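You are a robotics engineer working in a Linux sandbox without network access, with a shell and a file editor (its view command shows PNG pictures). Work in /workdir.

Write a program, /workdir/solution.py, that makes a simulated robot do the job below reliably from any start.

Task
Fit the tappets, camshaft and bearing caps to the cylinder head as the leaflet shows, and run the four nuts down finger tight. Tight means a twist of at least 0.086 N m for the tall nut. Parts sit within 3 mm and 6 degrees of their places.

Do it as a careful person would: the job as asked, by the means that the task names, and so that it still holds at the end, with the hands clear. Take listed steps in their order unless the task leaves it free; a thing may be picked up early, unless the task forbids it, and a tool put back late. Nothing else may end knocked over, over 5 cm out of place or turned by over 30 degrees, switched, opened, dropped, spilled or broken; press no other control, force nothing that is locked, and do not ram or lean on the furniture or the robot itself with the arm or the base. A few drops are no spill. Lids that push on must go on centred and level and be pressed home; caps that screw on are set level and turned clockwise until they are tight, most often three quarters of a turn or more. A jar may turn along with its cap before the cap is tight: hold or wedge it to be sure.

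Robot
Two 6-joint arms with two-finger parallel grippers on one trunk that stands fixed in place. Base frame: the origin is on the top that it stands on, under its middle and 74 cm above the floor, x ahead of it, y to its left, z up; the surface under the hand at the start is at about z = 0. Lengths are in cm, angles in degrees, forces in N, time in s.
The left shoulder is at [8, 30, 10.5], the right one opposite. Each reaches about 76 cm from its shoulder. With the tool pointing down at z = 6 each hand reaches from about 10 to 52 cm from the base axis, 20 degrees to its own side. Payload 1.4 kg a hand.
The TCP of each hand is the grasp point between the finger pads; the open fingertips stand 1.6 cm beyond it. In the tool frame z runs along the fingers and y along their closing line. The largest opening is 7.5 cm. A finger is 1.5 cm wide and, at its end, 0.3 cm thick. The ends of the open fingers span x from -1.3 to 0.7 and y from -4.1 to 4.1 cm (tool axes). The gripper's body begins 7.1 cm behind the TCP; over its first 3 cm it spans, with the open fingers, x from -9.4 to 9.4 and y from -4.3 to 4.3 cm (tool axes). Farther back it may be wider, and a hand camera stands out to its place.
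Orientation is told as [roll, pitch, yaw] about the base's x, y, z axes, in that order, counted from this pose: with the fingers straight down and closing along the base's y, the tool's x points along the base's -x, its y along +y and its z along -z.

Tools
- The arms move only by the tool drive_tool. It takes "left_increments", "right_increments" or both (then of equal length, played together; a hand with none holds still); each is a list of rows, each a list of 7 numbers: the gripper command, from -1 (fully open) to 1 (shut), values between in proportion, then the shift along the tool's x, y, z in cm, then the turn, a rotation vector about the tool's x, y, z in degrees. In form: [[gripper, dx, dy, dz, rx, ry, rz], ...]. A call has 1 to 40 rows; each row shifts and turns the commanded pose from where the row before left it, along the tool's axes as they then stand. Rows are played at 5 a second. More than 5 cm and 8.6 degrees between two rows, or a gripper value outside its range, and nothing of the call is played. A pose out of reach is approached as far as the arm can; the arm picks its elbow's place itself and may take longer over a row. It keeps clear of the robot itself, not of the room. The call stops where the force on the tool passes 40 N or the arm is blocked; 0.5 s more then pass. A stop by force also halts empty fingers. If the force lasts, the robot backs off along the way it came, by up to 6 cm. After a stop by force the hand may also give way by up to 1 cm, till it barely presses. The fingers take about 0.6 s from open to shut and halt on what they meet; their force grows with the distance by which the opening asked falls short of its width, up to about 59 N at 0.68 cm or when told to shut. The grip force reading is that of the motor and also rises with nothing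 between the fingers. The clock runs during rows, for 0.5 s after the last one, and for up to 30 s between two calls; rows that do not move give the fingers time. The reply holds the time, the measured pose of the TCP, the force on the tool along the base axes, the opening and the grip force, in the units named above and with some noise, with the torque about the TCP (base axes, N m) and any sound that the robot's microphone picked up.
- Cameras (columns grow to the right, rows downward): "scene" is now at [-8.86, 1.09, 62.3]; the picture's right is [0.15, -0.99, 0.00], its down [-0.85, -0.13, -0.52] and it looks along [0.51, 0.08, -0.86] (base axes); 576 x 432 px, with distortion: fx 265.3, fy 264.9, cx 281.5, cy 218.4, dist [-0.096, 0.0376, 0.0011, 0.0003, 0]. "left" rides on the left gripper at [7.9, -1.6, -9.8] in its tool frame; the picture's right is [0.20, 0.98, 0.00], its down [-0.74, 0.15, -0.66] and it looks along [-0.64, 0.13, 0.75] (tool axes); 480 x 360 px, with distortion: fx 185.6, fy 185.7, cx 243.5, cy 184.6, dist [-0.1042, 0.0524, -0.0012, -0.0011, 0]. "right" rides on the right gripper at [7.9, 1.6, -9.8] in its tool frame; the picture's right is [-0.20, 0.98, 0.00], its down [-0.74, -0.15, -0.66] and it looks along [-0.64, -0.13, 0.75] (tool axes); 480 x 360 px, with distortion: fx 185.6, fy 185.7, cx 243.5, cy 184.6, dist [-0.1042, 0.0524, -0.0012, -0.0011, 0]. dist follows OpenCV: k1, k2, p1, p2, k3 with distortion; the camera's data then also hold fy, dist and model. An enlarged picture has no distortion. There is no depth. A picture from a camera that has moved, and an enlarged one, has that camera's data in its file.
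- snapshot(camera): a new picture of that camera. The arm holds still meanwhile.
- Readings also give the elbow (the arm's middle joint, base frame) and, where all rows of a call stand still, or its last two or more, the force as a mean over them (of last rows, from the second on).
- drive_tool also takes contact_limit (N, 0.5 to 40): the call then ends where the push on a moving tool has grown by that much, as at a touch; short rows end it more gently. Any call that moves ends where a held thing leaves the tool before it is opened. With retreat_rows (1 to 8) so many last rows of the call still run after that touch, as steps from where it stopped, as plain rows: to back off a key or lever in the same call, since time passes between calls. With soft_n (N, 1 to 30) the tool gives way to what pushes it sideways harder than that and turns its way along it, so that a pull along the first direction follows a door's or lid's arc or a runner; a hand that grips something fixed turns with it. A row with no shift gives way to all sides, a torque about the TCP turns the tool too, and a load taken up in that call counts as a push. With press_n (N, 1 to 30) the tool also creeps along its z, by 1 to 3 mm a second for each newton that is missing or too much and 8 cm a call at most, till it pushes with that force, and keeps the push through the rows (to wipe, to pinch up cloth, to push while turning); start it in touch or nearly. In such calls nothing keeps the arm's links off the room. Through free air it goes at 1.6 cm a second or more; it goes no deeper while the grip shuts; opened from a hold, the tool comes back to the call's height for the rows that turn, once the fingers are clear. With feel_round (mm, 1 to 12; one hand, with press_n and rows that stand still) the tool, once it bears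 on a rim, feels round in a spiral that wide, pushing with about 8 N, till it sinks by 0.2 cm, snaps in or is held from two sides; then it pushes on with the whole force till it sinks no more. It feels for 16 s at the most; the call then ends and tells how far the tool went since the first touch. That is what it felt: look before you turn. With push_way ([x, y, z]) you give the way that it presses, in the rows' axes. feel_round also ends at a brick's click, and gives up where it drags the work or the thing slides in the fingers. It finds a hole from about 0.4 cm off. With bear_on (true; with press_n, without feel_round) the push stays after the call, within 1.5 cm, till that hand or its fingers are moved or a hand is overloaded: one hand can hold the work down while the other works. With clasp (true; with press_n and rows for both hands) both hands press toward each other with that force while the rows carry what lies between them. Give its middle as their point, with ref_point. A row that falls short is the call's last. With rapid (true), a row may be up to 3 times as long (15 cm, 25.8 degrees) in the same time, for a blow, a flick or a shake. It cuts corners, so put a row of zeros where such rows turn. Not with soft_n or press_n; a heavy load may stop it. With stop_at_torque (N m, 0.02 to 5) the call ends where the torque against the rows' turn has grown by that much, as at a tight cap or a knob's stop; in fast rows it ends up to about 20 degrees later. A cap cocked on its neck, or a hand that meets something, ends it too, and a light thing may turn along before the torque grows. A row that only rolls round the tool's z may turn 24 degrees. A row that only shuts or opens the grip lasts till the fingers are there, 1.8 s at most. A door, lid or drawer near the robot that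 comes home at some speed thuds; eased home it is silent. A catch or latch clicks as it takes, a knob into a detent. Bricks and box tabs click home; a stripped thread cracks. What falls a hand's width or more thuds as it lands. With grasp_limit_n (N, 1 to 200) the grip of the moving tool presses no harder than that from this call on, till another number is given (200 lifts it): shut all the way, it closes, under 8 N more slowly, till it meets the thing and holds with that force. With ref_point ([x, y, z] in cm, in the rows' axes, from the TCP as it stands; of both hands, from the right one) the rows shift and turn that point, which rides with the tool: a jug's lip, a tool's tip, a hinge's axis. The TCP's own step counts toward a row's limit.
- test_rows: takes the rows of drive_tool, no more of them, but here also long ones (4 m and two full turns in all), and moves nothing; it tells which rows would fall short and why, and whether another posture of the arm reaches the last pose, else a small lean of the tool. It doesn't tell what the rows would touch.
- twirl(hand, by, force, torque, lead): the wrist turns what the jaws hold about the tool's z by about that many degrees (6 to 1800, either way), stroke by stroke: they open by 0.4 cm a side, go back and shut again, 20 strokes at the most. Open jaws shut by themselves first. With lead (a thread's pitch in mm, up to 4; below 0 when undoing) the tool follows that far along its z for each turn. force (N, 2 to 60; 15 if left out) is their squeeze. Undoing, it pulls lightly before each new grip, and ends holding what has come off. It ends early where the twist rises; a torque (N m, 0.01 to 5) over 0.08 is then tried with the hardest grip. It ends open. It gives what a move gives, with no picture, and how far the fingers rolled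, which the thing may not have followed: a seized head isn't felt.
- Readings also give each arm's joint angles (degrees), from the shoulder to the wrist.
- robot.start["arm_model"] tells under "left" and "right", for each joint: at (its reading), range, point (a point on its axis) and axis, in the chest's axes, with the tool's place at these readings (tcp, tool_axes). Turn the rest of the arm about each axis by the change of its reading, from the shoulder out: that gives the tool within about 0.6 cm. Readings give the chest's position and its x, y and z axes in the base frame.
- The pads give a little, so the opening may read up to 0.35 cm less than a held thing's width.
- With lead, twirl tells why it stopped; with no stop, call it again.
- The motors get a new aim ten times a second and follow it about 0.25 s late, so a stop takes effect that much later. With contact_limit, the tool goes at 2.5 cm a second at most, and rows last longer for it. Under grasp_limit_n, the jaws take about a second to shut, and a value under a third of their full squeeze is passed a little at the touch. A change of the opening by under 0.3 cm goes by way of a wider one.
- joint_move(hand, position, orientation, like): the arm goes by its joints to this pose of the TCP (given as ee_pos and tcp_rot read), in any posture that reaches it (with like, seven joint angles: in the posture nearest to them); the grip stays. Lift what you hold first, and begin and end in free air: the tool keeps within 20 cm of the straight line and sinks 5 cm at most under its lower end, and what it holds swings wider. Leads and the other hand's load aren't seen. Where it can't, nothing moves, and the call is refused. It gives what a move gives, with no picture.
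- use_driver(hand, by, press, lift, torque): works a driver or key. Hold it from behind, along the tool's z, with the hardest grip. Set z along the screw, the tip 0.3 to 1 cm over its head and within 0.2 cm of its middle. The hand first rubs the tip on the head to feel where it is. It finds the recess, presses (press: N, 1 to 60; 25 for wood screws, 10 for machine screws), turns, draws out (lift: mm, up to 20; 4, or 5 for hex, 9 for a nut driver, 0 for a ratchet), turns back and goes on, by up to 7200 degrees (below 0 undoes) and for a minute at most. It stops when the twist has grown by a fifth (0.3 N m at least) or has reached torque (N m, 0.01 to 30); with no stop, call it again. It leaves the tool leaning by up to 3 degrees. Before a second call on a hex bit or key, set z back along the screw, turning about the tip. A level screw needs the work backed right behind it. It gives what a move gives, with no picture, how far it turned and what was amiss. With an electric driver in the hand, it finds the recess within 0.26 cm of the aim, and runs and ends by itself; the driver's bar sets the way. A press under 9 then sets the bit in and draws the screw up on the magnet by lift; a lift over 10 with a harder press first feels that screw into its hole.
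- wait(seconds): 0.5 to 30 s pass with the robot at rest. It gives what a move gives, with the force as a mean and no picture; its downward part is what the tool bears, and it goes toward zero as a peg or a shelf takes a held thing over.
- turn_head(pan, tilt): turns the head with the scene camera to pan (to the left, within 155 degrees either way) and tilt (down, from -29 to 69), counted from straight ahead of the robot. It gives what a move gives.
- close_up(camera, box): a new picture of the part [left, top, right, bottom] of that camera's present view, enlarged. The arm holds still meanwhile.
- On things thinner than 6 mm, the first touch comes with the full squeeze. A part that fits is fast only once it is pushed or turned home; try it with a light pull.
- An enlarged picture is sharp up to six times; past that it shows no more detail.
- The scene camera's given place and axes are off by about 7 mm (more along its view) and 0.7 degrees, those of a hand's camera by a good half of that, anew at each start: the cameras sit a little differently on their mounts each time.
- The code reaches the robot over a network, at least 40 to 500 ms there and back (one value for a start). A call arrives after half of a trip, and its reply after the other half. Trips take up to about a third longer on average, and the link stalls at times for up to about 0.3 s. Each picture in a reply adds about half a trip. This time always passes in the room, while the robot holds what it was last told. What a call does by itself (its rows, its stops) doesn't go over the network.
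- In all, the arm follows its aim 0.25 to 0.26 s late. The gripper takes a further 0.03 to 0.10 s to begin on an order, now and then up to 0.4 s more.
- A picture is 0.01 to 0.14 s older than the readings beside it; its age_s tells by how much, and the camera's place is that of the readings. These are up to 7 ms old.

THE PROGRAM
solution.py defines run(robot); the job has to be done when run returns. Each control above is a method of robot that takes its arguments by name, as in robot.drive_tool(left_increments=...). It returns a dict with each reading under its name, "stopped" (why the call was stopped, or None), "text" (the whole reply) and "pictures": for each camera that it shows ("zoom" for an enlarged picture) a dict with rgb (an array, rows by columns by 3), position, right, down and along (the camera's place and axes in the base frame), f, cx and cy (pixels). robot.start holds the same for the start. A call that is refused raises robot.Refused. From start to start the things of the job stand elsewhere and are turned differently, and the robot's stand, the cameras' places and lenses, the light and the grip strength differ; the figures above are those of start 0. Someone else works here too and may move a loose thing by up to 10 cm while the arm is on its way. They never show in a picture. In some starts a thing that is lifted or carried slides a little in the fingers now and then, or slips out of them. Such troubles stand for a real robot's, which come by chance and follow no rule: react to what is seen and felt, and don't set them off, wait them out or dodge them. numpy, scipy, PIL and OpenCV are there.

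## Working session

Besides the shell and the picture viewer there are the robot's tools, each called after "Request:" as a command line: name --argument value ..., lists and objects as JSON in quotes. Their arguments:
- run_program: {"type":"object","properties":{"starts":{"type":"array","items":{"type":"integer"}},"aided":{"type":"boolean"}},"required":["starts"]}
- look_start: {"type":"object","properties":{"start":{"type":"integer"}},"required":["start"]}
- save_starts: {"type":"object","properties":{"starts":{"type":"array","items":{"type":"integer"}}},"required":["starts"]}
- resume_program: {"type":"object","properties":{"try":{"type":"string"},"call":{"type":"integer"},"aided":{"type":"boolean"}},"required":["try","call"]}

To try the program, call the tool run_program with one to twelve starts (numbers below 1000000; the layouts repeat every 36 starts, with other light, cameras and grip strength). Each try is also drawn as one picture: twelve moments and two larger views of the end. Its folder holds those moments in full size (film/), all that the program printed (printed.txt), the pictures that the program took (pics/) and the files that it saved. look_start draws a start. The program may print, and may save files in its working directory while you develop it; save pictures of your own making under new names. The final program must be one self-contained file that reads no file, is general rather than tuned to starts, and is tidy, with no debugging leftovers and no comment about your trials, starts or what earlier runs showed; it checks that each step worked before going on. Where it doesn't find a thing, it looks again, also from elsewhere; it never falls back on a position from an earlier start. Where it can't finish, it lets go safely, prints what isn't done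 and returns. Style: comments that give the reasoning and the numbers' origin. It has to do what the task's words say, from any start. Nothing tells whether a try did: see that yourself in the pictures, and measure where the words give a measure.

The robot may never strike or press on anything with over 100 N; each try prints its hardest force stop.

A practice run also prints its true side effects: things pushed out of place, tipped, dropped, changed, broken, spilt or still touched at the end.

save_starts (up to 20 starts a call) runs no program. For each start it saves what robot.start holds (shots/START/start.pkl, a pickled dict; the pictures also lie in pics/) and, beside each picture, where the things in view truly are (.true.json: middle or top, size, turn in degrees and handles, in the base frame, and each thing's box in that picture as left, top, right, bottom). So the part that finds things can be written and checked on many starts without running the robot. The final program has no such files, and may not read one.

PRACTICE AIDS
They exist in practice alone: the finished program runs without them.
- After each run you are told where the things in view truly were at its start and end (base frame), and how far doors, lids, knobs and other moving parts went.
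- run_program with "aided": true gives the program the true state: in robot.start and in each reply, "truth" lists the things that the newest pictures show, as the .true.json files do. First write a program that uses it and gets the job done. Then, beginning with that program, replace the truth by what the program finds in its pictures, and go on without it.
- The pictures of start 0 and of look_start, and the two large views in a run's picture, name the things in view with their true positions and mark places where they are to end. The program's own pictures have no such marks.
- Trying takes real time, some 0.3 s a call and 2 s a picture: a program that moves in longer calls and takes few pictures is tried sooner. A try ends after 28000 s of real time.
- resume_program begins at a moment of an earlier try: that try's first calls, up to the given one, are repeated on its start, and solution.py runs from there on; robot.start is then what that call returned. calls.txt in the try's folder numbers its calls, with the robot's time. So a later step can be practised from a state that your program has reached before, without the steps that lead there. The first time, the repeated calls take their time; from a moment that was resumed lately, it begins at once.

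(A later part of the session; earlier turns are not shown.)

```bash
        middle = apply(part.pose, part.model.middle)
        turns = self.rng.uniform(-1, 1, (count, 3)) * np.radians([13, 13, 18 if part.model is self.nut else 4])
        return [pose(middle + self.rng.uniform(0, 0.3) * Z, turn(t)) @ pose(-middle) @ part.pose for t in turns]

    def plan(self, part, grips, goals, slots=(), skews=(), extra=0.0):
        """The first move of the cheapest way to any goal, or None; `extra` is what each goal costs in itself.

        Reach is quickly reckoned for all stations; room is slow to check, so only for those on the best way so far.
        """
        arms = list(self.arms.values())
        stations = np.array([part.pose, *skews, *goals, *slots])[:, None] @ grips.turns
        first = 1 + len(skews)
        tools = stations[:, None] @ grips.holds[:, None]
        costs = np.array([reach_costs(arm, tools) for arm in arms]) + grips.efforts[:, None] / 2  # arm, station, hold, turn
        costs += self.rng.uniform(0, 0.5 * self.setbacks, costs.shape)
        costs[:, 1:first] += 0.5
        solids = [self.obstacles(arm, part, parked(self.other(arm))) for arm in arms]
        openings = [grips.width + (NARROW if self.on_head(T) or (skews and i < first) else WIDE)
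                    for i, T in enumerate(stations[:, 0])]
        ends = np.full(len(stations), np.inf)
        ends[first:first + len(goals)] = extra
        checked = set()
        while True:
            best, value = costs.min(-1), ends
            for _ in range(4):
                arrivals = (best + value[:, None])[:, first:]
                ways = best + arrivals.min(1)[:, None] + MOVE
                value = np.where(ends < np.inf, ends, ways.min((0, 2)))
            moves, here = [], value[:first].argmin()
            cost = value[here]
            if cost == np.inf:
                return None
            while ends[here] == np.inf:
                a, hold = np.unravel_index(ways[:, here].argmin(), ways[:, here].shape)
                moves.append((a, hold, here, first + arrivals[a, :, hold].argmin()))
                here = moves[-1][3]
            new = {(a, station) for a, _, *both in moves for station in both} - checked
            if not new:
                a, hold, i, j = moves[0]
                start, end = (stations[k, costs[a, k, hold].argmin()] for k in (i, j))
                return Move(cost, arms[a], inv(part.pose) @ start @ grips.holds[hold], grips.holds[hold], openings[i],
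                            end, j - first if ends[j] < np.inf else None)
            for a, i in new:
                near = np.isfinite(costs[a, i])
                costs[a, i, near] += room_costs(arms[a], tools[i, near], openings[i], solids[a])
            checked |= new

    def upright(self, part):
        return part.model is self.camshaft or angle_between(part.pose[:3, 2], Z) < 25

    def plan_with_stops(self, part, goal):
        lies = self.camshaft.righting(None)[2] if part.model is self.camshaft else [np.eye(4)]
        for count, skews in ((1, []), (2, self.skews(part, 40))):
            slots = self.slots(part, count * (200 if part.model is self.camshaft else 40), lies)[0]
            move = self.plan(part, part.model.grips, [goal], slots, skews)
            if move:
                return move
        return None

    def plan_righting(self, part):
        """A move toward standing a toppled part on the mat, and how it will lie after that move."""
        grips, ends, waits = part.model.righting(part.pose)
        for skews in ([], self.skews(part, 25)):
            goals, kinds = self.slots(part, 120, [release for release, _ in ends])
            tilts = np.array([angle_between(release[2, :3] * np.sign(release[2] @ lie[2]), lie[2, :3]) for release, lie in ends])
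            move = self.plan(part, grips, goals, self.slots(part, 50, waits)[0], skews, tilts[kinds] / 15)
            if move and move.goal is None:
                return move, move.end
            if move:
                release, lie = ends[kinds[move.goal]]
                yaw = yaw_of((goals[move.goal] @ inv(release))[:3, 0])
                return move, lying(part.model, lie, yaw, apply(move.end, part.model.middle))
        return None, None
E
python3 - <<'E'
from ed import sub
f='j_job.py'
s=open('/workdir/src/'+f).read()
a=s.index('class Handler(Planner):')
s=s[:a]+'''class Handler(Planner):
    """Picks parts up, fits them and sets them down, checking each by sight."""

    def lose(self, part, why):
        """Give up on where a part is, so that it is looked for."""
        if part.arm:
            part.arm.load, part.arm.weight = None, 0.0
            self.dropped.add(part.model)
        self.parts.remove(part)
        return Trouble(why)

    def close_up(self, arm, part, reach):
        """A close-up of a part from a hand's camera, with the model to fit in it and what may hide that."""
        view = self.eyes[arm.side].zoom(corners_of(part.solids()), reach + 0.3, 0.6)
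        screens = self.screens(view, part) + moved(self.head_model.solids + rest_solids(), inv(view.pose) @ self.head)
        return view, plain(part.model) if part.arm or self.on_head(part.pose) else part.model, screens

    def sight(self, arm, part, reach, prior, guesses=(np.eye(4),)):
        """A part's pose as a hand's camera sees it, or None if it does not show within reach."""
        view, model, screens = self.close_up(arm, part, reach)
        fit = self.fit_part(view, model, [part.pose @ T for T in guesses], reach, screens, prior)
        self.shown(view, model, fit, screens, "held" if part.arm else "", part.pose)  # dev
        return view.pose @ fit.T if fit.score > 0.45 and fit.count > 15 else None

    def locate(self, arm, part, reach):
        """Find a resting part anew, for someone may have moved it."""
        yaws = (0, -20, 20) if reach > 0.7 and part.model is self.nut and self.upright(part) else (0,)
        tilt = 3 if self.on_head(part.pose) else 0.7
        T = self.sight(arm, part, reach, prior_at(part.pose, (1, 1, 0.3), (tilt, tilt, 6), part.model.middle),
                       [flat_pose(0, 0, 0, yaw) for yaw in yaws])
        if T is None:
            raise self.lose(part, f"a {part.model.name} is not where it should be")
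        part.rests = T

    def check_hold(self, arm, part):
        """See how the part sits in the fingers. It can only slide and pivot between them."""
        if arm.opening < 1.0:
            raise self.lose(part, f"the {part.model.name} slipped out of the fingers")
        pivot = apply(inv(part.held), 0.7 * Z)
        for reach, tilts in ((0.5, (0,)), (0.89, (0, -10, 10, -20, 20, -35, 35))):
            guesses = [inv(part.held) @ pose(0.7 * Z, about(Y, tilt)) @ pose(-0.7 * Z) @ part.held for tilt in tilts]
            T = self.sight(arm, part, reach, prior_at(part.held, (0.4, 0.1, 0.4), (1.5, 5, 1.5), pivot), guesses)
            if T is not None:
                self.carry(arm, part, inv(arm.tool()) @ T)
                return
        raise Trouble(f"the {part.model.name} does not show in the fingers")

    def carry(self, arm, part, held):
        part.arm, part.held, part.place = arm, held, None
        arm.load = balls_of(part.model, 0.8)
        arm.load[:, :3] = apply(held, arm.load[:, :3])
        arm.weight, arm.weight_at = CAMSHAFT_WEIGHT * (part.model is self.camshaft), apply(held, 2 * Y)

    def pick(self, part, move):
        arm, grasp, model = move.arm, move.grasp, part.model
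        self.park(self.other(arm))
        arm.grip(move.opening, 2, grasp_limit_n=200)
        arm.travel(arm.posture(up(part.pose @ grasp, RISE + 1)), self.obstacles(arm))
        for height, reach in ((1.5, 2.0), (0.0, 0.6)):
            self.locate(arm, part, reach)
            q = arm.posture(part.pose @ grasp)
            if arm.chain.room(q) < 0.5 or arm.gaps(q, self.obstacles(arm, part), tips=0.8) < -0.3:
                raise Trouble(f"no room for the hand at the {model.name}")
            if arm.straight(up(part.pose @ grasp, height)):
                raise Trouble(f"the hand met something at the {model.name}")
        self.say(arm, "down", part.pose @ grasp)  # dev
        arm.grip(0, 5)
        self.say(arm, "shut", part.pose @ grasp)  # dev
        if not 0.5 < move.opening - arm.opening < WIDE + 0.5 or arm.opening < 1.0:
            raise Trouble(f"the fingers did not get the {model.name}")
        held = inv(move.hold) @ flat_pose(0, 0, 0, 30 * (model is self.nut and arm.opening > 1.78))  # caught by its corners
        off = apply(inv(arm.tool()) @ part.pose, model.middle) - apply(inv(grasp), model.middle)
        self.carry(arm, part, pose(off * [1, 0, 1]) @ held)
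        arm.straight(up(arm.tool(), RISE - 0.5))
        self.say(arm, "lifted")  # dev
        self.check_hold(arm, part)

    def let_go(self, arm, part):
        """Open and draw back: straight up on the head, and out from under the part on the mat."""
        part.rests, part.arm, arm.load = part.pose, None, None
        arm.unload()
        arm.grip(arm.opening + NARROW, 3)
        back = nudge(arm.tool(), [0, 0, -2.2, 0, 0, 0])
        if not self.on_head(part.pose) and np.isfinite(reach_costs(arm, back)) and arm.gaps(arm.posture(back), self.obstacles(arm, part)) > 0.5:
            arm.straight(back, 0.5)
            arm.straight(up(arm.tool(), 1.5))
        else:
            arm.straight(up(arm.tool(), RISE - 1))

    def hold_costs(self, arm, part, ends):
        """What it costs to bring the part, as it is really held, to each of the poses."""
        tools = np.asarray(ends) @ inv(part.held)
        costs = reach_costs(arm, tools)
        near = np.isfinite(costs)
        costs[near] += room_costs(arm, tools[near], arm.opening + NARROW, self.obstacles(arm), 0.3)
        return costs

    def set_down(self, arm, part, wish=None, outcome=None):
        """Put the held part on the mat at the wished pose, from which it falls to the outcome; else on a near spot."""
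        if wish is None or self.hold_costs(arm, part, [wish])[0] == np.inf:
            lies = part.model.righting(None)[2] if part.model is self.camshaft else [lie for lie, _ in part.model.lies]
            ends, kinds = self.slots(part, 200, lies)
            ends = ends[:, None] @ part.model.grips.turns
            costs = self.hold_costs(arm, part, ends) + np.linalg.norm(ends[..., :3, 3] - part.pose[:3, 3], axis=-1) / 20
            costs += MOVE * kinds[:, None] * (part.model is not self.camshaft)
            if costs.min() == np.inf:
                raise Trouble(f"no spot to put the {part.model.name} down")
            wish, outcome = ends[np.unravel_index(costs.argmin(), costs.shape)], None
        arm.travel(arm.posture(up(wish @ inv(part.held), RISE - 1)), self.obstacles(arm))
        self.check_hold(arm, part)
        arm.straight(up(wish @ inv(part.held), 0.9))
        arm.lower(up(wish @ inv(part.held), -0.1))
        self.say(arm, "set down", wish @ inv(part.held))  # dev
        self.let_go(arm, part)
        part.rests = wish if outcome is None else outcome
        self.locate(arm, part, 2.0)

    def head_near(self, arm, T):
        """The head as this hand's camera sees it round a pose: what is left of the arm's errors cancels in it."""
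        head = self.sight_head(arm, apply(self.head, T[:3, 3]))
        if head is None:
            raise Trouble("the hand's camera does not make out the head")
        return head

    def insert(self, arm, part, place, seat):
        """Bring the held part to its seat (head's axes). It goes in freely or not at all, so it is never forced."""
        arm.travel(arm.posture(up(self.head @ seat @ inv(part.held), place.entry + 2)), self.obstacles(arm), 1.2)
        for probe in PROBES:
            self.check_hold(arm, part)
            if self.hold_costs(arm, part, [up(self.head @ seat, place.drop + 0.4)])[0] == np.inf:
                raise Trouble(f"the {part.model.name} has shifted too far in the fingers")
            arm.straight(up(self.head_near(arm, seat) @ seat @ inv(part.held), place.entry + 0.7))
            tool = pose(probe) @ self.head_near(arm, seat) @ seat @ inv(part.held)
            arm.land(up(tool, place.entry + 0.4), tries=4)
            self.say(arm, "hover", up(tool, place.entry + 0.4))  # dev
            short = arm.lower(up(tool, place.entry - 0.7))
            self.say(arm, "peck", up(tool, place.entry))  # dev
            if short < 0.42:
                break
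            arm.push(up(tool, -1.0), up(tool, 1.8))
        else:
            raise Trouble(f"the {part.model.name} does not go in")
        depth = -0.15
        if place.drop:  # the fingers must stay clear of the bore's rim, so a tappet slides the last bit by itself
            heights = np.arange(0, place.entry, 0.05)
            depth = heights[np.argmax(arm.gaps(arm.posture(np.array([up(tool, h) for h in heights])), self.obstacles(arm)) > 0.15)]
        arm.lower(up(tool, depth))
        self.say(arm, "seat", up(tool, depth))  # dev
        self.let_go(arm, part)
        part.rests = self.head @ seat

    def seen_on_head(self, arm, part):
        """A part's pose in the head's axes, both seen from one posture; and the head as that arm has it."""
        head = self.head_near(arm, inv(self.head) @ part.pose)
        part.rests = head @ inv(self.head) @ part.rests
        self.locate(arm, part, 0.8)
        seen = inv(head) @ part.rests
        part.rests = self.head @ seen
        return seen, head

    def check_seat(self, arm, part, place):
        """The part counts as fitted if it is seen well within the task's 3 mm and 6 degrees."""
        seen, _ = self.seen_on_head(arm, part)
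        turns = part.model.grips.turns
        off = min((gap(place.seat @ turn, seen) for turn in turns), key=lambda d: np.linalg.norm(d[3:]))
        off[5] *= len(turns) <= 2  # tappets and nuts may be turned any way
        self.note("   seat off", off[:3], np.degrees(off[3:]), truth=part)  # dev
        if np.linalg.norm(off[:3]) > 0.25 or np.linalg.norm(off[3:]) > np.radians(4.5):
            raise Trouble(f"the {part.model.name} does not sit in its place")
        part.place = place

    def bring(self, part, move, place=None, outcome=None):
        """Make a move. It ends in the place if there is one and the real hold allows it, otherwise on the mat."""
        self.note("move", part.model.name, move.arm.side, move.cost, part.pose[:3, 3], place.name if place else move.end[:3, 3], "lean", angle_between(move.hold[:3, 2], -Z), move.arm.posture(part.pose @ move.grasp).round(), move.arm.posture(move.end @ move.hold).round())  # dev
        self.pick(part, move)
        if place:
            seats = place.seat @ part.model.grips.turns
            costs = self.hold_costs(move.arm, part, up(self.head @ seats, place.drop + 0.4))
            if costs.min() < np.inf:
                self.insert(move.arm, part, place, seats[costs.argmin()])
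                self.check_seat(move.arm, part, place)
                return
        self.set_down(move.arm, part, None if place else move.end, outcome)
'''
open('/workdir/src/'+f,'w').write(s)
f='k_nuts.py'
s=open('/workdir/src/'+f).read()
s=s.replace('self.nut.holds','self.nut.grips.holds').replace('self.nut.efforts','self.nut.grips.efforts').replace('self.nut.width + 0.9','NUT_OPEN').replace('self.nut.width','Nut.across').replace('NUT_GRIP = 15.0\n','NUT_GRIP = 15.0\nNUT_OPEN = 2.6  # clears the corners, 1.96 cm apart, as the fingers swing back\n')
open('/workdir/src/'+f,'w').write(s)
sub(f,'''        head = self.head_near(arm, nut.place.seat)
        nut.rests = head @ inv(self.head) @ nut.rests
        self.locate_on_head(arm, nut)
        seen = inv(head) @ nut.rests
''','''        seen, head = self.seen_on_head(arm, nut)
''')
sub(f,'''            nut.rests, nut.place = self.head @ seen, None
''','''            nut.place = None
''')
f='l_run.py'
sub(f,'''        goals = [up(self.head @ place.seat, place.drop) for place in places]
        moves = [[self.plan(part, [goal]) for goal in goals] for part in parts]
        costs = np.array([[move.cost if move else 3 * MOVE + 3 for move in row] for row in moves])
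        i, j = min(zip(*linear_sum_assignment(costs)), key=lambda pair: costs[pair])
        part, move = parts[i], moves[i][j]
        if costs[i, j] > 2 * MOVE + 2:
            move = self.plan(part, [goals[j]], self.slots(part, 200 if model is self.camshaft else 50))
        if move is None:
            raise Trouble(f"no hand can bring the {model.name}")
        self.note("move", model.name, move.arm.side, "%.1f" % move.cost, part.pose[:3, 3], places[j].name if move.goal is not None else move.end[:3, 3], "lean", angle_between(move.hold[:3, 2], -Z))  # dev
        self.bring(move, part, None if move.goal is None else places[j])
''','''        for part in parts:
            if not self.upright(part):
                move, outcome = self.plan_righting(part)
                if move is None:
                    raise Trouble(f"no hand can stand the {model.name} up")
                self.bring(part, move, None, outcome)
                return
        goals = [up(self.head @ place.seat, place.drop) for place in places]
        moves = [[self.plan(part, model.grips, [goal]) for goal in goals] for part in parts]
        costs = np.array([[move.cost if move else 3 * MOVE + 3 for move in row] for row in moves])
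        i, j = min(zip(*linear_sum_assignment(costs)), key=lambda pair: costs[pair])
        move = moves[i][j] if costs[i, j] < 2 * MOVE + 2 else self.plan_with_stops(parts[i], goals[j])
        if move is None:
            raise Trouble(f"no hand can bring the {model.name}")
        self.bring(parts[i], move, None if move.goal is None else places[j])
''')
sub(f,'''            if part and arm.opening < part.model.width - 0.5:
                self.parts.remove(part)
                part, arm.load, arm.weight = None, None, 0.0
''','''            if part:
                arm.grip(0, 3)
            if part and arm.opening < 1.0:
                self.lose(part, "")
                part = None
''')
sub(f,"arm.grip(arm.opening + 0.9, 3)","arm.grip(arm.opening + NARROW, 3)")
sub(f,"if self.missing() and (self.setbacks or not self.parts):","if self.unknown or (self.missing() and self.setbacks):")
E
./build.sh dev
cat > t18.py <<'E'
from t16 import *
import t16
c=cell(2); c.unknown=[]; p=c.parts[-2]
t=time.time(); mv=c.plan_with_stops(p,c.head@pose((2.8,6,12.6))); print('tight',mv and (mv.cost,mv.arm.side,mv.goal,mv.opening,mv.arm.posture(p.pose@mv.grasp)),time.time()-t)
c=cell(0); c.unknown=[]; rng=np.random.default_rng(0)
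for m,ranks in ((c.small,(1,2)),(c.large,(1,2)),(c.nut,(1,)),(c.cap,(1,2))):
  p=[p for p in c.parts if p.model is m][0]
  for rank in ranks:
    for k in range(3):
        p.rests=c.slots(p,1,[m.lies[rank][0]])[0][0]; out=[]; t=time.time(); at=p.pose[:2,3].round()
        for i in range(5):
            if c.upright(p): break
            mv,o=c.plan_righting(p)
            if not mv: out.append('NONE'); break
            out.append('%s %.1f %s tilt %.0f lean %.0f/%.0f'%(mv.arm.side[0],mv.cost,mv.goal,angle_between(mv.end[:3,2],Z),angle_between((p.pose@mv.grasp)[:3,2],-Z),angle_between((mv.end@mv.hold)[:3,2],-Z))); p.rests=o
        print(m.name,rank,at,out,'%.0fs'%(time.time()-t),flush=True)
E
python3 t18.py
```

```text
2336 solution.py
tight (np.float64(6.083165035708005), 'right', np.int64(0), 2.5, array([ 58.29, -26.19, 153.96,  24.02, 119.26,  19.72])) 1.0574500560760498
small tappet 1 [29. 39.] ['l 4.8 7 tilt 10 lean 39/44'] 6s
small tappet 1 [ 20. -23.] ['r 5.1 22 tilt 18 lean 30/43'] 11s
small tappet 1 [ 32. -38.] ['r 4.6 58 tilt 0 lean 50/42'] 6s
small tappet 2 [ 38. -40.] ['r 8.7 None tilt 90 lean 48/42', 'l 4.2 119 tilt 0 lean 50/42'] 16s
small tappet 2 [ 8. -7.] ['r 8.8 None tilt 90 lean 42/50', 'l 4.4 95 tilt 0 lean 50/42'] 18s
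small tappet 2 [ 21. -17.] ['r 9.1 None tilt 90 lean 48/42', 'l 4.3 16 tilt 0 lean 50/42'] 19s
large tappet 1 [18. 23.] ['l 4.5 111 tilt 10 lean 39/44'] 6s
large tappet 1 [ 28. -15.] ['r 4.4 93 tilt 0 lean 42/48'] 6s
large tappet 1 [14. -9.] ['l 5.0 73 tilt 0 lean 48/42'] 9s
large tappet 2 [18. 38.] ['l 8.2 None tilt 90 lean 42/50', 'r 4.2 107 tilt 0 lean 42/48'] 13s
large tappet 2 [ 17. -31.] ['r 8.4 None tilt 90 lean 42/50', 'l 4.1 84 tilt 0 lean 50/42'] 16s
large tappet 2 [ 25. -24.] ['l 8.4 None tilt 90 lean 48/42', 'l 4.2 77 tilt 0 lean 42/48'] 16s
nut 1 [34. 27.] ['l 4.9 19 tilt 10 lean 42/38'] 4s
nut 1 [20. 22.] ['l 5.3 66 tilt 10 lean 42/38'] 6s
nut 1 [ 34. -25.] ['r 4.8 99 tilt 170 lean 36/46'] 4sTraceback (most recent call last):
  File "/workdir/t18.py", line 10, in <module>
    p.rests=c.slots(p,1,[m.lies[rank][0]])[0][0]; out=[]; t=time.time(); at=p.pose[:2,3].round()
            ~~~~~~~~~~~~~~~~~~~~~~~~~~~~~~~~~^^^
IndexError: index 0 is out of bounds for axis 0 with size 0
```

```bash
cd /workdir && ls && wc -l src/*.py && cat build.sh && cat devtail.py && cat src/a_geom.py src/b_vision.py
```

```text
__pycache__
ba0.py
build.sh
cal0.py
conv.py
cs0.py
dev.py
devrec.py
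devtail.py
e1.py
e10.py
e2.py
e3.py
e4.py
e5.py
e6.py
e7.py
e8.py
e9.py
ed.py
explib.py
fing0.py
fing1.py
fing2.py
fric0.py
headfit.py
hf2.py
kin0.py
mont.py
parfit.py
pics
refl.py
rl.py
runs
shots
showfits.py
solution.py
src
start0
t0.py
t1.py
t10.py
t11.py
t12.py
t13.py
t14.py
t15.py
t16.py
t17.py
t18.py
t2.py
t3.py
t4.py
t5.py
t6.py
t7.py
t8.py
t9.py
v
   158 src/a_geom.py
   263 src/b_vision.py
   327 src/c_models.py
   103 src/d_chain.py
   308 src/e_arm.py
   121 src/f_eyes.py
   208 src/g_cell.py
   256 src/h_find.py
   134 src/i_plan.py
   202 src/j_job.py
    73 src/k_nuts.py
   124 src/l_run.py
  2277 total
#!/bin/bash
# build.sh dev [extra files] | final
cd /workdir
if [ "$1" = final ]; then cat src/*.py | grep -v '  # dev$' > solution.py; else shift; cat src/*.py devtail.py "$@" > solution.py; fi
python3 -m py_compile solution.py && wc -l solution.py


# ---- development tail (not part of the final program)
import pickle as _pickle, time as _time, os as _os, traceback as _tb
cv2.setNumThreads(1)
np.set_printoptions(precision=2,suppress=True,linewidth=220,floatmode='fixed',sign=' ')
def _pack(r):
    r=dict(r)
    if r.get('pictures'):
        r['pictures']={k:dict(p,rgb=cv2.imencode('.png',np.asarray(p['rgb']),[cv2.IMWRITE_PNG_COMPRESSION,1])[1]) for k,p in r['pictures'].items()}
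    return r
class Recorder:
    def __init__(s,robot):
        s._robot=robot; s.start=robot.start; s.Refused=robot.Refused; s.count=0; s.things={}; s.last=robot.start; s.truth=robot.start.get('truth') or []; s.alltruth=list(s.truth)
        s.file=open('log.pkl','wb'); s.put(('start',{},_pack(robot.start)))
    def put(s,x): _pickle.dump(x,s.file); s.file.flush()
    def __getattr__(s,name):
        f=getattr(s._robot,name)
        def call(**kw):
            r=f(**kw); s.count+=1; s.put((name,kw,_pack(r)))
            if r.get('pictures') and 'truth' in r: s.truth=r['truth']; s.alltruth+=r['truth']
            if 'time_s' in r: s.last=r
            if name=='drive_tool' and s.extra(): print('  ',s.count,'!!',s.extra())
            return r
        return call
    def extra(s): return [l for l in s.last['text'].split('\n') if l and not l.startswith(('time_s','left_','right_','chest','head pan')) and 'allow a turn' not in l]
def _note(s,*a,truth=None):
    t=''
    if truth is not None:
        m=apply(truth.pose,truth.model.middle)
        t=[(t['name'][:7],t['centre'],t['yaw'],t['tilt']) for t in s.robot.truth if truth.model.name.split()[-1] in t['name'] and np.linalg.norm(np.array(t['centre'])-m)<2.2]
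    print(s.robot.count,'t%.0f'%s.robot.last['time_s'],*['%.2f'%x if isinstance(x,float) else x for x in a],t,flush=True)
def _shown(s,view,model,fit,screens,note='',guess=None):
    name=getattr(model,'name',type(model).__name__)
    s.robot.put(('fit',s.robot.count,dict(name=name,note=note,T=fit.T,pose=view.pose,score=fit.score,count=fit.count,screens=[(x.corners,x.planes) for x in screens],plain=getattr(model,'outline',None) is ANY)))
    if name=='Head': guess=s.head
    g=''
    if guess is not None:
        d=gap(guess,view.pose@fit.T); g='%s %s'%(d[:3],np.degrees(d[3:]))
    print('    ',s.robot.count,view.eye.name,'sees',name,note,'%.2f'%fit.score,fit.count,g)
def _say(s,arm,what,T=None,twist=False):
    e='' if T is None else 'err %s %s'%((arm.tool()-T)[:3,3],np.degrees(gap(T,arm.tool())[3:]))
    if twist: e+=' twist %.3f M %s'%(np.linalg.solve(arm.chain.jacobian(arm.q).T,STIFFNESS*(arm.aim-arm.q))[5]/100,arm.moment)
    print('  ',s.robot.count,what,e,'F',arm.force.round(0),'op',arm.opening,s.robot.last[arm.side+'_finger_force'])
def _surveyed(s):
    s.note('survey: missing',[m.name for m in s.missing()],'head',s.head[:2,3],yaw_of(s.head[:3,0]),'cpu',_time.process_time())
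    for p in s.parts:
        if p.place: continue
        m=apply(p.pose,p.model.middle); T=[t for t in s.robot.alltruth if p.model.name.split()[-1] in t['name'] and (p.model.name.split()[0] in t['name'])]
        t=min(T,key=lambda t:np.linalg.norm(m-t['centre'])) if T else None
        print('     ',p.model.name,m,'yaw %.0f tilt %.0f'%(yaw_of(p.pose[:3,1]),angle_between(p.pose[:3,2],Z)),t and (m-t['centre'],t['yaw'],t['tilt']))
def _troubled(s):
    s.note('TROUBLE at',[f.name for f in _tb.extract_tb(__import__('sys').exc_info()[2])][1:],[(a.side,a.tool()[:3,3]) for a in s.arms.values()])
Cell.note=_note; Cell.shown=_shown; Cell.say=_say; Cell.surveyed=_surveyed; Cell.troubled=_troubled
_run=run
def run(robot):
    t=_time.time()
    try: _run(Recorder(robot))
    finally: print('real %.0f cpu %.0f'%(_time.time()-t,_time.process_time()))
import copy
import itertools

import cv2
import numpy as np
from scipy.optimize import linear_sum_assignment
from scipy.spatial import ConvexHull
from scipy.spatial.transform import Rotation

X, Y, Z = np.eye(3)


# ---------------------------------------------------------------- poses (4 x 4, cm)

def unit(v):
    v = np.asarray(v, float)
    return v / np.maximum(np.linalg.norm(v, axis=-1, keepdims=True), 1e-12)


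def turn(vector):
    """Rotation matrix of a rotation vector in radians."""
    return cv2.Rodrigues(np.asarray(vector, float))[0]


def turn_of(R):
    return Rotation.from_matrix(R).as_rotvec()


def about(axis, degrees):
    return turn(unit(axis) * np.radians(degrees))


def pose(p=(0, 0, 0), R=None):
    T = np.eye(4)
    T[:3, 3] = p
    if R is not None:
        T[:3, :3] = R
    return T


def flat_pose(x, y, z, yaw):
    return pose((x, y, z), about(Z, yaw))


def up(T, height):
    return pose(height * Z) @ T


def inv(T):
    return pose(-T[:3, :3].T @ T[:3, 3], T[:3, :3].T)


def apply(T, points):
    return np.asarray(points, float) @ T[:3, :3].T + T[:3, 3]


def nudge(T, d):
    """T shifted by d[:3] and turned by d[3:], both in its own axes."""
    return T @ pose(d[:3], turn(d[3:]))


def gap(A, B):
    """The nudge that takes A to B."""
    D = inv(A) @ B
    return np.r_[D[:3, 3], turn_of(D[:3, :3])]


def angle_between(a, b):
    return float(np.degrees(np.arccos(np.clip(unit(a) @ unit(b), -1, 1))))


def yaw_of(v):
    return float(np.degrees(np.arctan2(v[1], v[0])))


def wrap(angle, period=360.0):
    return (angle + period / 2) % period - period / 2


def prior_of(shift, degrees):
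    """Information matrix of a pose known to so many cm and degrees (each one number or three)."""
    sd = np.r_[np.ones(3) * shift, np.ones(3) * np.radians(degrees)]
    return np.diag(1 / sd ** 2)


def adjoint(T):
    """Takes a nudge in the axes of T to the same nudge in the axes that T is given in."""
    A = np.zeros((6, 6))
    A[:3, :3] = A[3:, 3:] = T[:3, :3]
    A[:3, 3:] = np.cross(T[:3, 3], T[:3, :3].T).T
    return A


def prior_at(T, shift, degrees, point=(0, 0, 0)):
    """A prior for nudges of T, told for one of the model's points and in the axes that T is given in."""
    A = adjoint(pose(-T[:3, :3] @ point, T[:3, :3]))
    return A.T @ prior_of(shift, degrees) @ A


# ---------------------------------------------------------------- convex solids

class Solid:
    """A convex body as the planes that bound it; it hides edges and stands in the hand's way."""

    def __init__(self, corners, planes=None):
        self.corners = np.asarray(corners, float)
        if planes is None:
            planes = np.unique(np.round(ConvexHull(self.corners).equations, 4), axis=0)
        self.planes = planes
        self.middle = self.corners.mean(0)
        self.radius = np.linalg.norm(self.corners - self.middle, axis=1).max()

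    def moved(self, T):
        normals = self.planes[:, :3] @ T[:3, :3].T
        return Solid(apply(T, self.corners), np.c_[normals, self.planes[:, 3] - normals @ T[:3, 3]])

    def distance(self, points):
        """Lower bound of the distance of points, below 0 inside."""
        return (points @ self.planes[:, :3].T + self.planes[:, 3]).max(-1)

    def hides(self, eye, points, grow=0.0):
        """Which of the points lie behind the solid, seen from the eye."""
        rate = (points - eye) @ self.planes[:, :3].T
        room = grow - (self.planes[:, :3] @ eye + self.planes[:, 3])
        t = room / np.where(np.abs(rate) < 1e-9, 1e-9, rate)
        enter = np.where(rate < -1e-9, t, -np.inf).max(1)
        leave = np.where(rate >= -1e-9, t, np.inf).min(1)
        return (enter < leave) & (enter < 1) & (leave > 0)


def box(xs, ys, zs):
    return Solid(list(itertools.product(xs, ys, zs)))


def ring_points(centre, radius, n, axis=Z, phase=0.0):
    u = X if abs(axis[0]) < 0.5 else Y
    a = phase + np.arange(n) * 2 * np.pi / n
    return np.asarray(centre, float) + radius * (np.outer(np.cos(a), u) + np.outer(np.sin(a), np.cross(axis, u)))


def drum(a, b, radius, n=16):
    axis = unit(np.subtract(b, a))
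    return Solid(np.r_[ring_points(a, radius, n, axis), ring_points(b, radius, n, axis)])


def moved(solids, T):
    return [s.moved(T) for s in solids]


def corners_of(solids):
    return np.concatenate([s.corners for s in solids])


def in_sight(eye, points, solids, grow=0.0):
    seen = np.ones(len(points), bool)
    for solid in solids:
        seen[seen] = ~solid.hides(eye, points[seen], grow)
    return seen


# ---------------------------------------------------------------- pictures and edge fitting

class View:
    """An undistorted picture. `read` is the camera's pose as the robot tells it."""

    def __init__(self, picture):
        self.rgb = np.asarray(picture["rgb"], np.float32)
        self.f, self.c = float(picture["f"]), np.array([picture["cx"], picture["cy"]], float)
        self.c -= 0.5  # cx and cy count from the corner of the first pixel
        if "dist" in picture:
            lens = np.array([[self.f, 0, self.c[0]], [0, picture["fy"], self.c[1]], [0, 0, 1]])
            ideal = np.array([[self.f, 0, self.c[0]], [0, self.f, self.c[1]], [0, 0, 1]])
            self.rgb = cv2.undistort(self.rgb, lens, np.asarray(picture["dist"], float), None, ideal)
        axes = np.array([picture["right"], picture["down"], picture["along"]], float).T
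        self.read = pose(picture["position"], Rotation.from_matrix(axes).as_matrix())
        self.size = np.array(self.rgb.shape[1::-1])
        self._soft = {}

    def soft(self, sigma):
        if sigma not in self._soft:
            self._soft[sigma] = cv2.GaussianBlur(self.rgb, (0, 0), sigma)
        return self._soft[sigma]

    def pixel(self, points):
        """Pixels of points in the camera's axes."""
        return self.c + self.f * points[..., :2] / np.maximum(points[..., 2:], 1e-3)

    def ray(self, pixels):
        pixels = np.asarray(pixels, float)
        return np.concatenate([(pixels - self.c) / self.f, np.ones(pixels.shape[:-1] + (1,))], -1)

    def inside(self, pixels, border=0):
        return ((pixels >= border) & (pixels <= self.size - 1 - border)).all(-1)

    def colours(self, pixels, sigma=0.7):
        flat = pixels.reshape(-1, pixels.shape[-2], 2).astype(np.float32)
        got = cv2.remap(self.soft(sigma), flat, None, cv2.INTER_LINEAR, borderMode=cv2.BORDER_REPLICATE)
        return got.reshape(pixels.shape[:-1] + (3,))


# What is expected across an edge, as weights on the relative change of red, green and blue toward
# its inner side. Relative changes are the same under any brightness and colour cast.
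ANY = np.zeros(3)
BRIGHT = np.ones(3) / 3
DARK = -BRIGHT
RED = np.array([0.6, -0.6, 0.0])
BRASS = np.array([0.7, 0.0, -0.7])
NOT_GREEN = np.array([1.0, -1.6, 0.6])


class Edges:
    """Sample points on the edges of a model: place, direction, inner side, expected change, label."""

    def __init__(self):
        self.parts = []

    def add(self, points, tangents, inner, kind, label):
        n = len(points)
        if n:
            full = [np.broadcast_to(np.asarray(v, float), (n, 3)) for v in (points, tangents, inner, kind)]
            self.parts.append((np.concatenate(full, 1), [label] * n))

    def line(self, a, b, inner, kind, label, step):
        a, b = np.asarray(a, float), np.asarray(b, float)
        n = max(1, int(np.linalg.norm(b - a) / step))
        self.add(a + np.outer((np.arange(n) + 0.5) / n, b - a), unit(b - a), inner, kind, label)

    def circle(self, centre, radius, kind, label, n, axis=Z, keep=None):
        """`keep` picks samples by their outward direction."""
        out = ring_points((0, 0, 0), 1.0, n, axis, 0.1)
        if keep is not None:
            out = out[keep(out)]
        self.add(np.asarray(centre) + radius * out, np.cross(axis, out), -out, kind, label)

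    def flanks(self, a, b, radius, eye, kind, label, step):
        """The two outlines of a cylinder from a to b."""
        a, b = np.asarray(a, float), np.asarray(b, float)
        axis = unit(b - a)
        toward = (eye - a) - axis * ((eye - a) @ axis)
        cos = min(radius / max(np.linalg.norm(toward), 1e-6), 1.0)
        for side in (-1, 1):
            out = cos * unit(toward) + side * np.sqrt(1 - cos ** 2) * np.cross(axis, unit(toward))
            self.line(a + radius * out, b + radius * out, -out, kind, label, step)

    def prism(self, outline, z0, z1, eye, outer, crease, label, step, trim=0.08):
        """An upright prism over a counter-clockwise outline: `outer` on its contour, `crease` inside it."""
        corners = np.c_[np.asarray(outline, float), np.zeros(len(outline))]
        along = unit(np.roll(corners, -1, 0) - corners)
        out = np.cross(along, Z)
        seen = ((eye - corners) * out).sum(1) > 0
        for i, a in enumerate(corners):
            a0, b0 = a + trim * along[i], corners[(i + 1) % len(corners)] - trim * along[i]
            for z, face_seen, inward in ((z1, eye[2] > z1, -Z), (z0, eye[2] < z0, Z)):
                if face_seen != seen[i]:
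                    self.line(a0 + z * Z, b0 + z * Z, -out[i] if face_seen else inward, outer, label, step)
                elif face_seen and crease is not None:
                    self.line(a0 + z * Z, b0 + z * Z, -out[i], crease, label + " crease", step)
            if seen[i] != seen[i - 1] and z1 - z0 > 4 * trim:
                self.line(a + (z0 + trim) * Z, a + (z1 - trim) * Z, along[i] if seen[i] else -along[i - 1],
                          outer, label, step)

    def drop(self, unwanted):
        for i, (data, labels) in enumerate(self.parts):
            keep = ~unwanted(data[:, :3])
            self.parts[i] = (data[keep], labels[:keep.sum()])

    def include(self, other, T):
        for data, labels in other.parts:
            p, t, s = apply(T, data[:, :3]), data[:, 3:6] @ T[:3, :3].T, data[:, 6:9] @ T[:3, :3].T
            self.parts.append((np.c_[p, t, s, data[:, 9:]], labels))

    def arrays(self):
        data = np.concatenate([p[0] for p in self.parts])
        return data[:, :3], data[:, 3:6], data[:, 6:9], data[:, 9:], np.concatenate([p[1] for p in self.parts])


class Sampled:
    """The edge samples of a model that a view shows, for the model at T in the camera's axes."""

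    def __init__(self, view, model, T, screens):
        eye = inv(T)[:3, 3]
        points, tangents, inner, kinds, labels = model.edges(eye).arrays()
        q = apply(T, points)
        keep = (q[:, 2] > 2) & view.inside(view.pixel(q), 3)
        # A sample lies on its own body, so that body is shrunk a little; other things are grown.
        for solid in model.solids:
            keep[keep] = ~solid.hides(eye, points[keep], -0.06)
        for solid in screens:
            keep[keep] = ~solid.hides(np.zeros(3), q[keep], 0.1)
        self.points, self.kinds, self.labels, q = points[keep], kinds[keep], labels[keep], q[keep]
        self.pixels = view.pixel(q)
        self.along = unit(view.pixel(q + 0.01 * tangents[keep] @ T[:3, :3].T) - self.pixels)
        across = self.along[:, ::-1] * [1, -1]
        inward = view.pixel(q + 0.01 * inner[keep] @ T[:3, :3].T) - self.pixels
        self.normals = across * np.where((across * inward).sum(1) < 0, -1, 1)[:, None]
        # How far each sample moves across its edge, in pixels, for a nudge of the model.
        g = view.f / q[:, 2:] * np.c_[self.normals, -(self.normals * q[:, :2]).sum(1) / q[:, 2]] @ T[:3, :3]
        self.jacobian = np.c_[g, np.cross(self.points, g)]


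def strength(change, kinds):
    """0 to 1: how well relative colour changes match what is expected; 4 % a pixel counts half."""
    signed = np.maximum((change * kinds).sum(-1), 0)
    s = np.where(np.abs(kinds).sum(-1) > 0, signed, np.sqrt((change ** 2).mean(-1)))
    return s / (s + 0.04)


def find_edges(view, s, reach):
    """For each sample the offset across its edge (px) of the likeliest edge within reach, and its strength."""
    step = max(0.5, reach / 10)
    sigma = 0.7 if step < 0.8 else 1.2 if step < 1.6 else 2.0
    offsets = np.arange(-np.ceil(reach / step) - 4, np.ceil(reach / step) + 5) * step
    grid = s.pixels[:, None] + offsets[None, :, None] * s.normals[:, None]
    colour = sum(view.colours(grid + k * s.along[:, None], sigma) for k in (-1.2, 0, 1.2)) / 3
    # Dividing by a wide mean, not by the pixel itself, keeps the edge from creeping to its dark side.
    level = cv2.blur(colour, (9, 1), borderType=cv2.BORDER_REPLICATE) + 20
    slope = np.gradient(colour, step, axis=1)
    match = strength(slope / level * (sigma / 0.7) ** 0.5, s.kinds[:, None])
    peak = np.zeros_like(match, bool)
    peak[:, 3:-3] = (match[:, 3:-3] >= match[:, 2:-4]) & (match[:, 3:-3] > match[:, 4:-2])
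    merit = np.where(peak, match ** 2 * np.exp(-2 * (offsets / reach) ** 2), 0)
    rows, best = np.arange(len(merit)), merit.argmax(1).clip(3, len(offsets) - 4)
    found = np.where(merit[rows, best] > 0, match[rows, best], 0)
    # The place itself is the peak of the plain slope, taken along the colour change that was found.
    plain = (slope * unit(slope[rows, best])[:, None]).sum(-1)
    for _ in range(2):
        best += np.stack([plain[rows, best + k] for k in (-1, 0, 1)]).argmax(0) - 1
    a, b, c = (plain[rows, best + k] for k in (-1, 0, 1))
    return offsets[best] + step * np.clip(0.5 * (a - c) / np.minimum(a - 2 * b + c, -1e-6), -0.5, 0.5), found


class Fit:
    """A model's pose T in the camera's axes, with what the picture alone tells of it (info)."""

    def __init__(self, T, info=None, labels=(), hits=()):
        self.T, self.info = T, np.zeros((6, 6)) if info is None else info
        self.labels, self.hits = np.asarray(labels, str), np.asarray(hits, float)
        self.count = len(self.hits)
        self.score = float(self.hits.mean()) if self.count else 0.0

    def share(self, word):
        """Mean match and number of the samples whose label holds the word."""
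        mine = np.char.find(self.labels, word) >= 0
        return (float(self.hits[mine].mean()) if mine.any() else 0.0), int(mine.sum())


def fit_edges(view, model, T, prior, reach=6.0, screens=(), expected=None):
    """Pull the model onto the picture's edges, searching ever less widely.

    The prior holds it to `expected` (T if None); screens are solids in the camera's axes that hide it.
    """
    expected = T if expected is None else expected
    reaches = [2.5, 2.5]
    while reaches[0] < reach:
        reaches.insert(0, reaches[0] * 1.5)
    for width in reaches:
        s = Sampled(view, model, T, screens)
        if len(s.points) < 8:
            return Fit(T)
        offset, found = find_edges(view, s, width)
        scale, d, pull = 0.3 * width, np.zeros(6), gap(T, expected)
        for _ in range(5):
            near = 1 / (1 + ((offset - s.jacobian @ d) / scale) ** 2)
            # Neighbouring samples share their errors, so each counts as if it were 1 px off.
            w = found ** 2 * near ** 2 / max(1.0, scale) ** 2
            info = s.jacobian.T @ (w[:, None] * s.jacobian)
            d = np.linalg.solve(info + prior, s.jacobian.T @ (w * offset) + prior @ pull)
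        T = nudge(T, d)
    hits = np.clip(found / 0.5, 0, 1) * np.exp(-0.5 * ((offset - s.jacobian @ d) / 1.0) ** 2)
    return Fit(T, info, s.labels, hits)


def best_shifts(view, model, T, reach, screens=(), count=1):
    """The shifts in the picture (px), within reach, that lay the model's edges best on the picture's."""
    s = Sampled(view, model, T, screens)
    if len(s.points) < 8:
        return [(0.0, np.zeros(2))]
    pick = slice(None, None, 1 + len(s.points) // 300)
    step = 2 if reach < 30 else 3 if reach < 70 else int(reach / 20)
    image = view.soft(0.6 * step)
    level = view.soft(4.0) + 20
    gx, gy = np.gradient(image, axis=1) / level, np.gradient(image, axis=0) / level
    axis = np.arange(-int(reach // step), int(reach // step) + 1) * step
    shifts = np.stack(np.meshgrid(axis, axis), -1).reshape(-1, 2)
    at = np.rint(s.pixels[pick][:, None] + shifts).astype(int)
    ok = view.inside(at)
    u, v = np.clip(at, 0, view.size - 1).transpose(2, 0, 1)
    n = s.normals[pick][:, None, None]
    across = gx[v, u] * n[..., 0] + gy[v, u] * n[..., 1]
    lengthwise = gy[v, u] * n[..., 0] - gx[v, u] * n[..., 1]
    aligned = (across ** 2).sum(-1) / ((across ** 2 + lengthwise ** 2).sum(-1) + 1e-9)
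    score = (strength(1.5 * across, s.kinds[pick][:, None]) * aligned ** 2 * ok).mean(0)
    best = []
    for _ in range(count):
        i = score.argmax()
        best.append((float(score[i]), shifts[i].astype(float)))
        score[np.linalg.norm(shifts - shifts[i], axis=1) < 3 * step] = 0
    return best


def swung(view, T, shift, point=(0, 0, 0)):
    """T as it would be if the camera were turned so that the model's point moves by shift pixels."""
    q = apply(T, point)
    a, b = unit(q), unit(view.ray(view.pixel(q) + shift))
    return pose(R=turn(np.cross(a, b))) @ T


def search(view, model, guesses, prior, reach, screens=(), tries=4, point=(0, 0, 0)):
    """The best fit from any of the guessed poses (camera's axes), each moved by up to `reach` cm.

    The prior may be a function of the guess.
    """
    starts = []
    for T in guesses:
        pixels = reach * view.f / np.linalg.norm(apply(T, point))
        for score, shift in best_shifts(view, model, T, pixels, screens, 2):
            starts.append((score, swung(view, T, shift, point), T))
    starts.sort(key=lambda start: -start[0])
    fits = [fit_edges(view, model, T, prior(guess) if callable(prior) else prior, 8.0, screens, guess)
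            for _, T, guess in starts[:tries]]
    return max(fits, key=lambda fit: fit.score * fit.count / (fit.count + 10))
```

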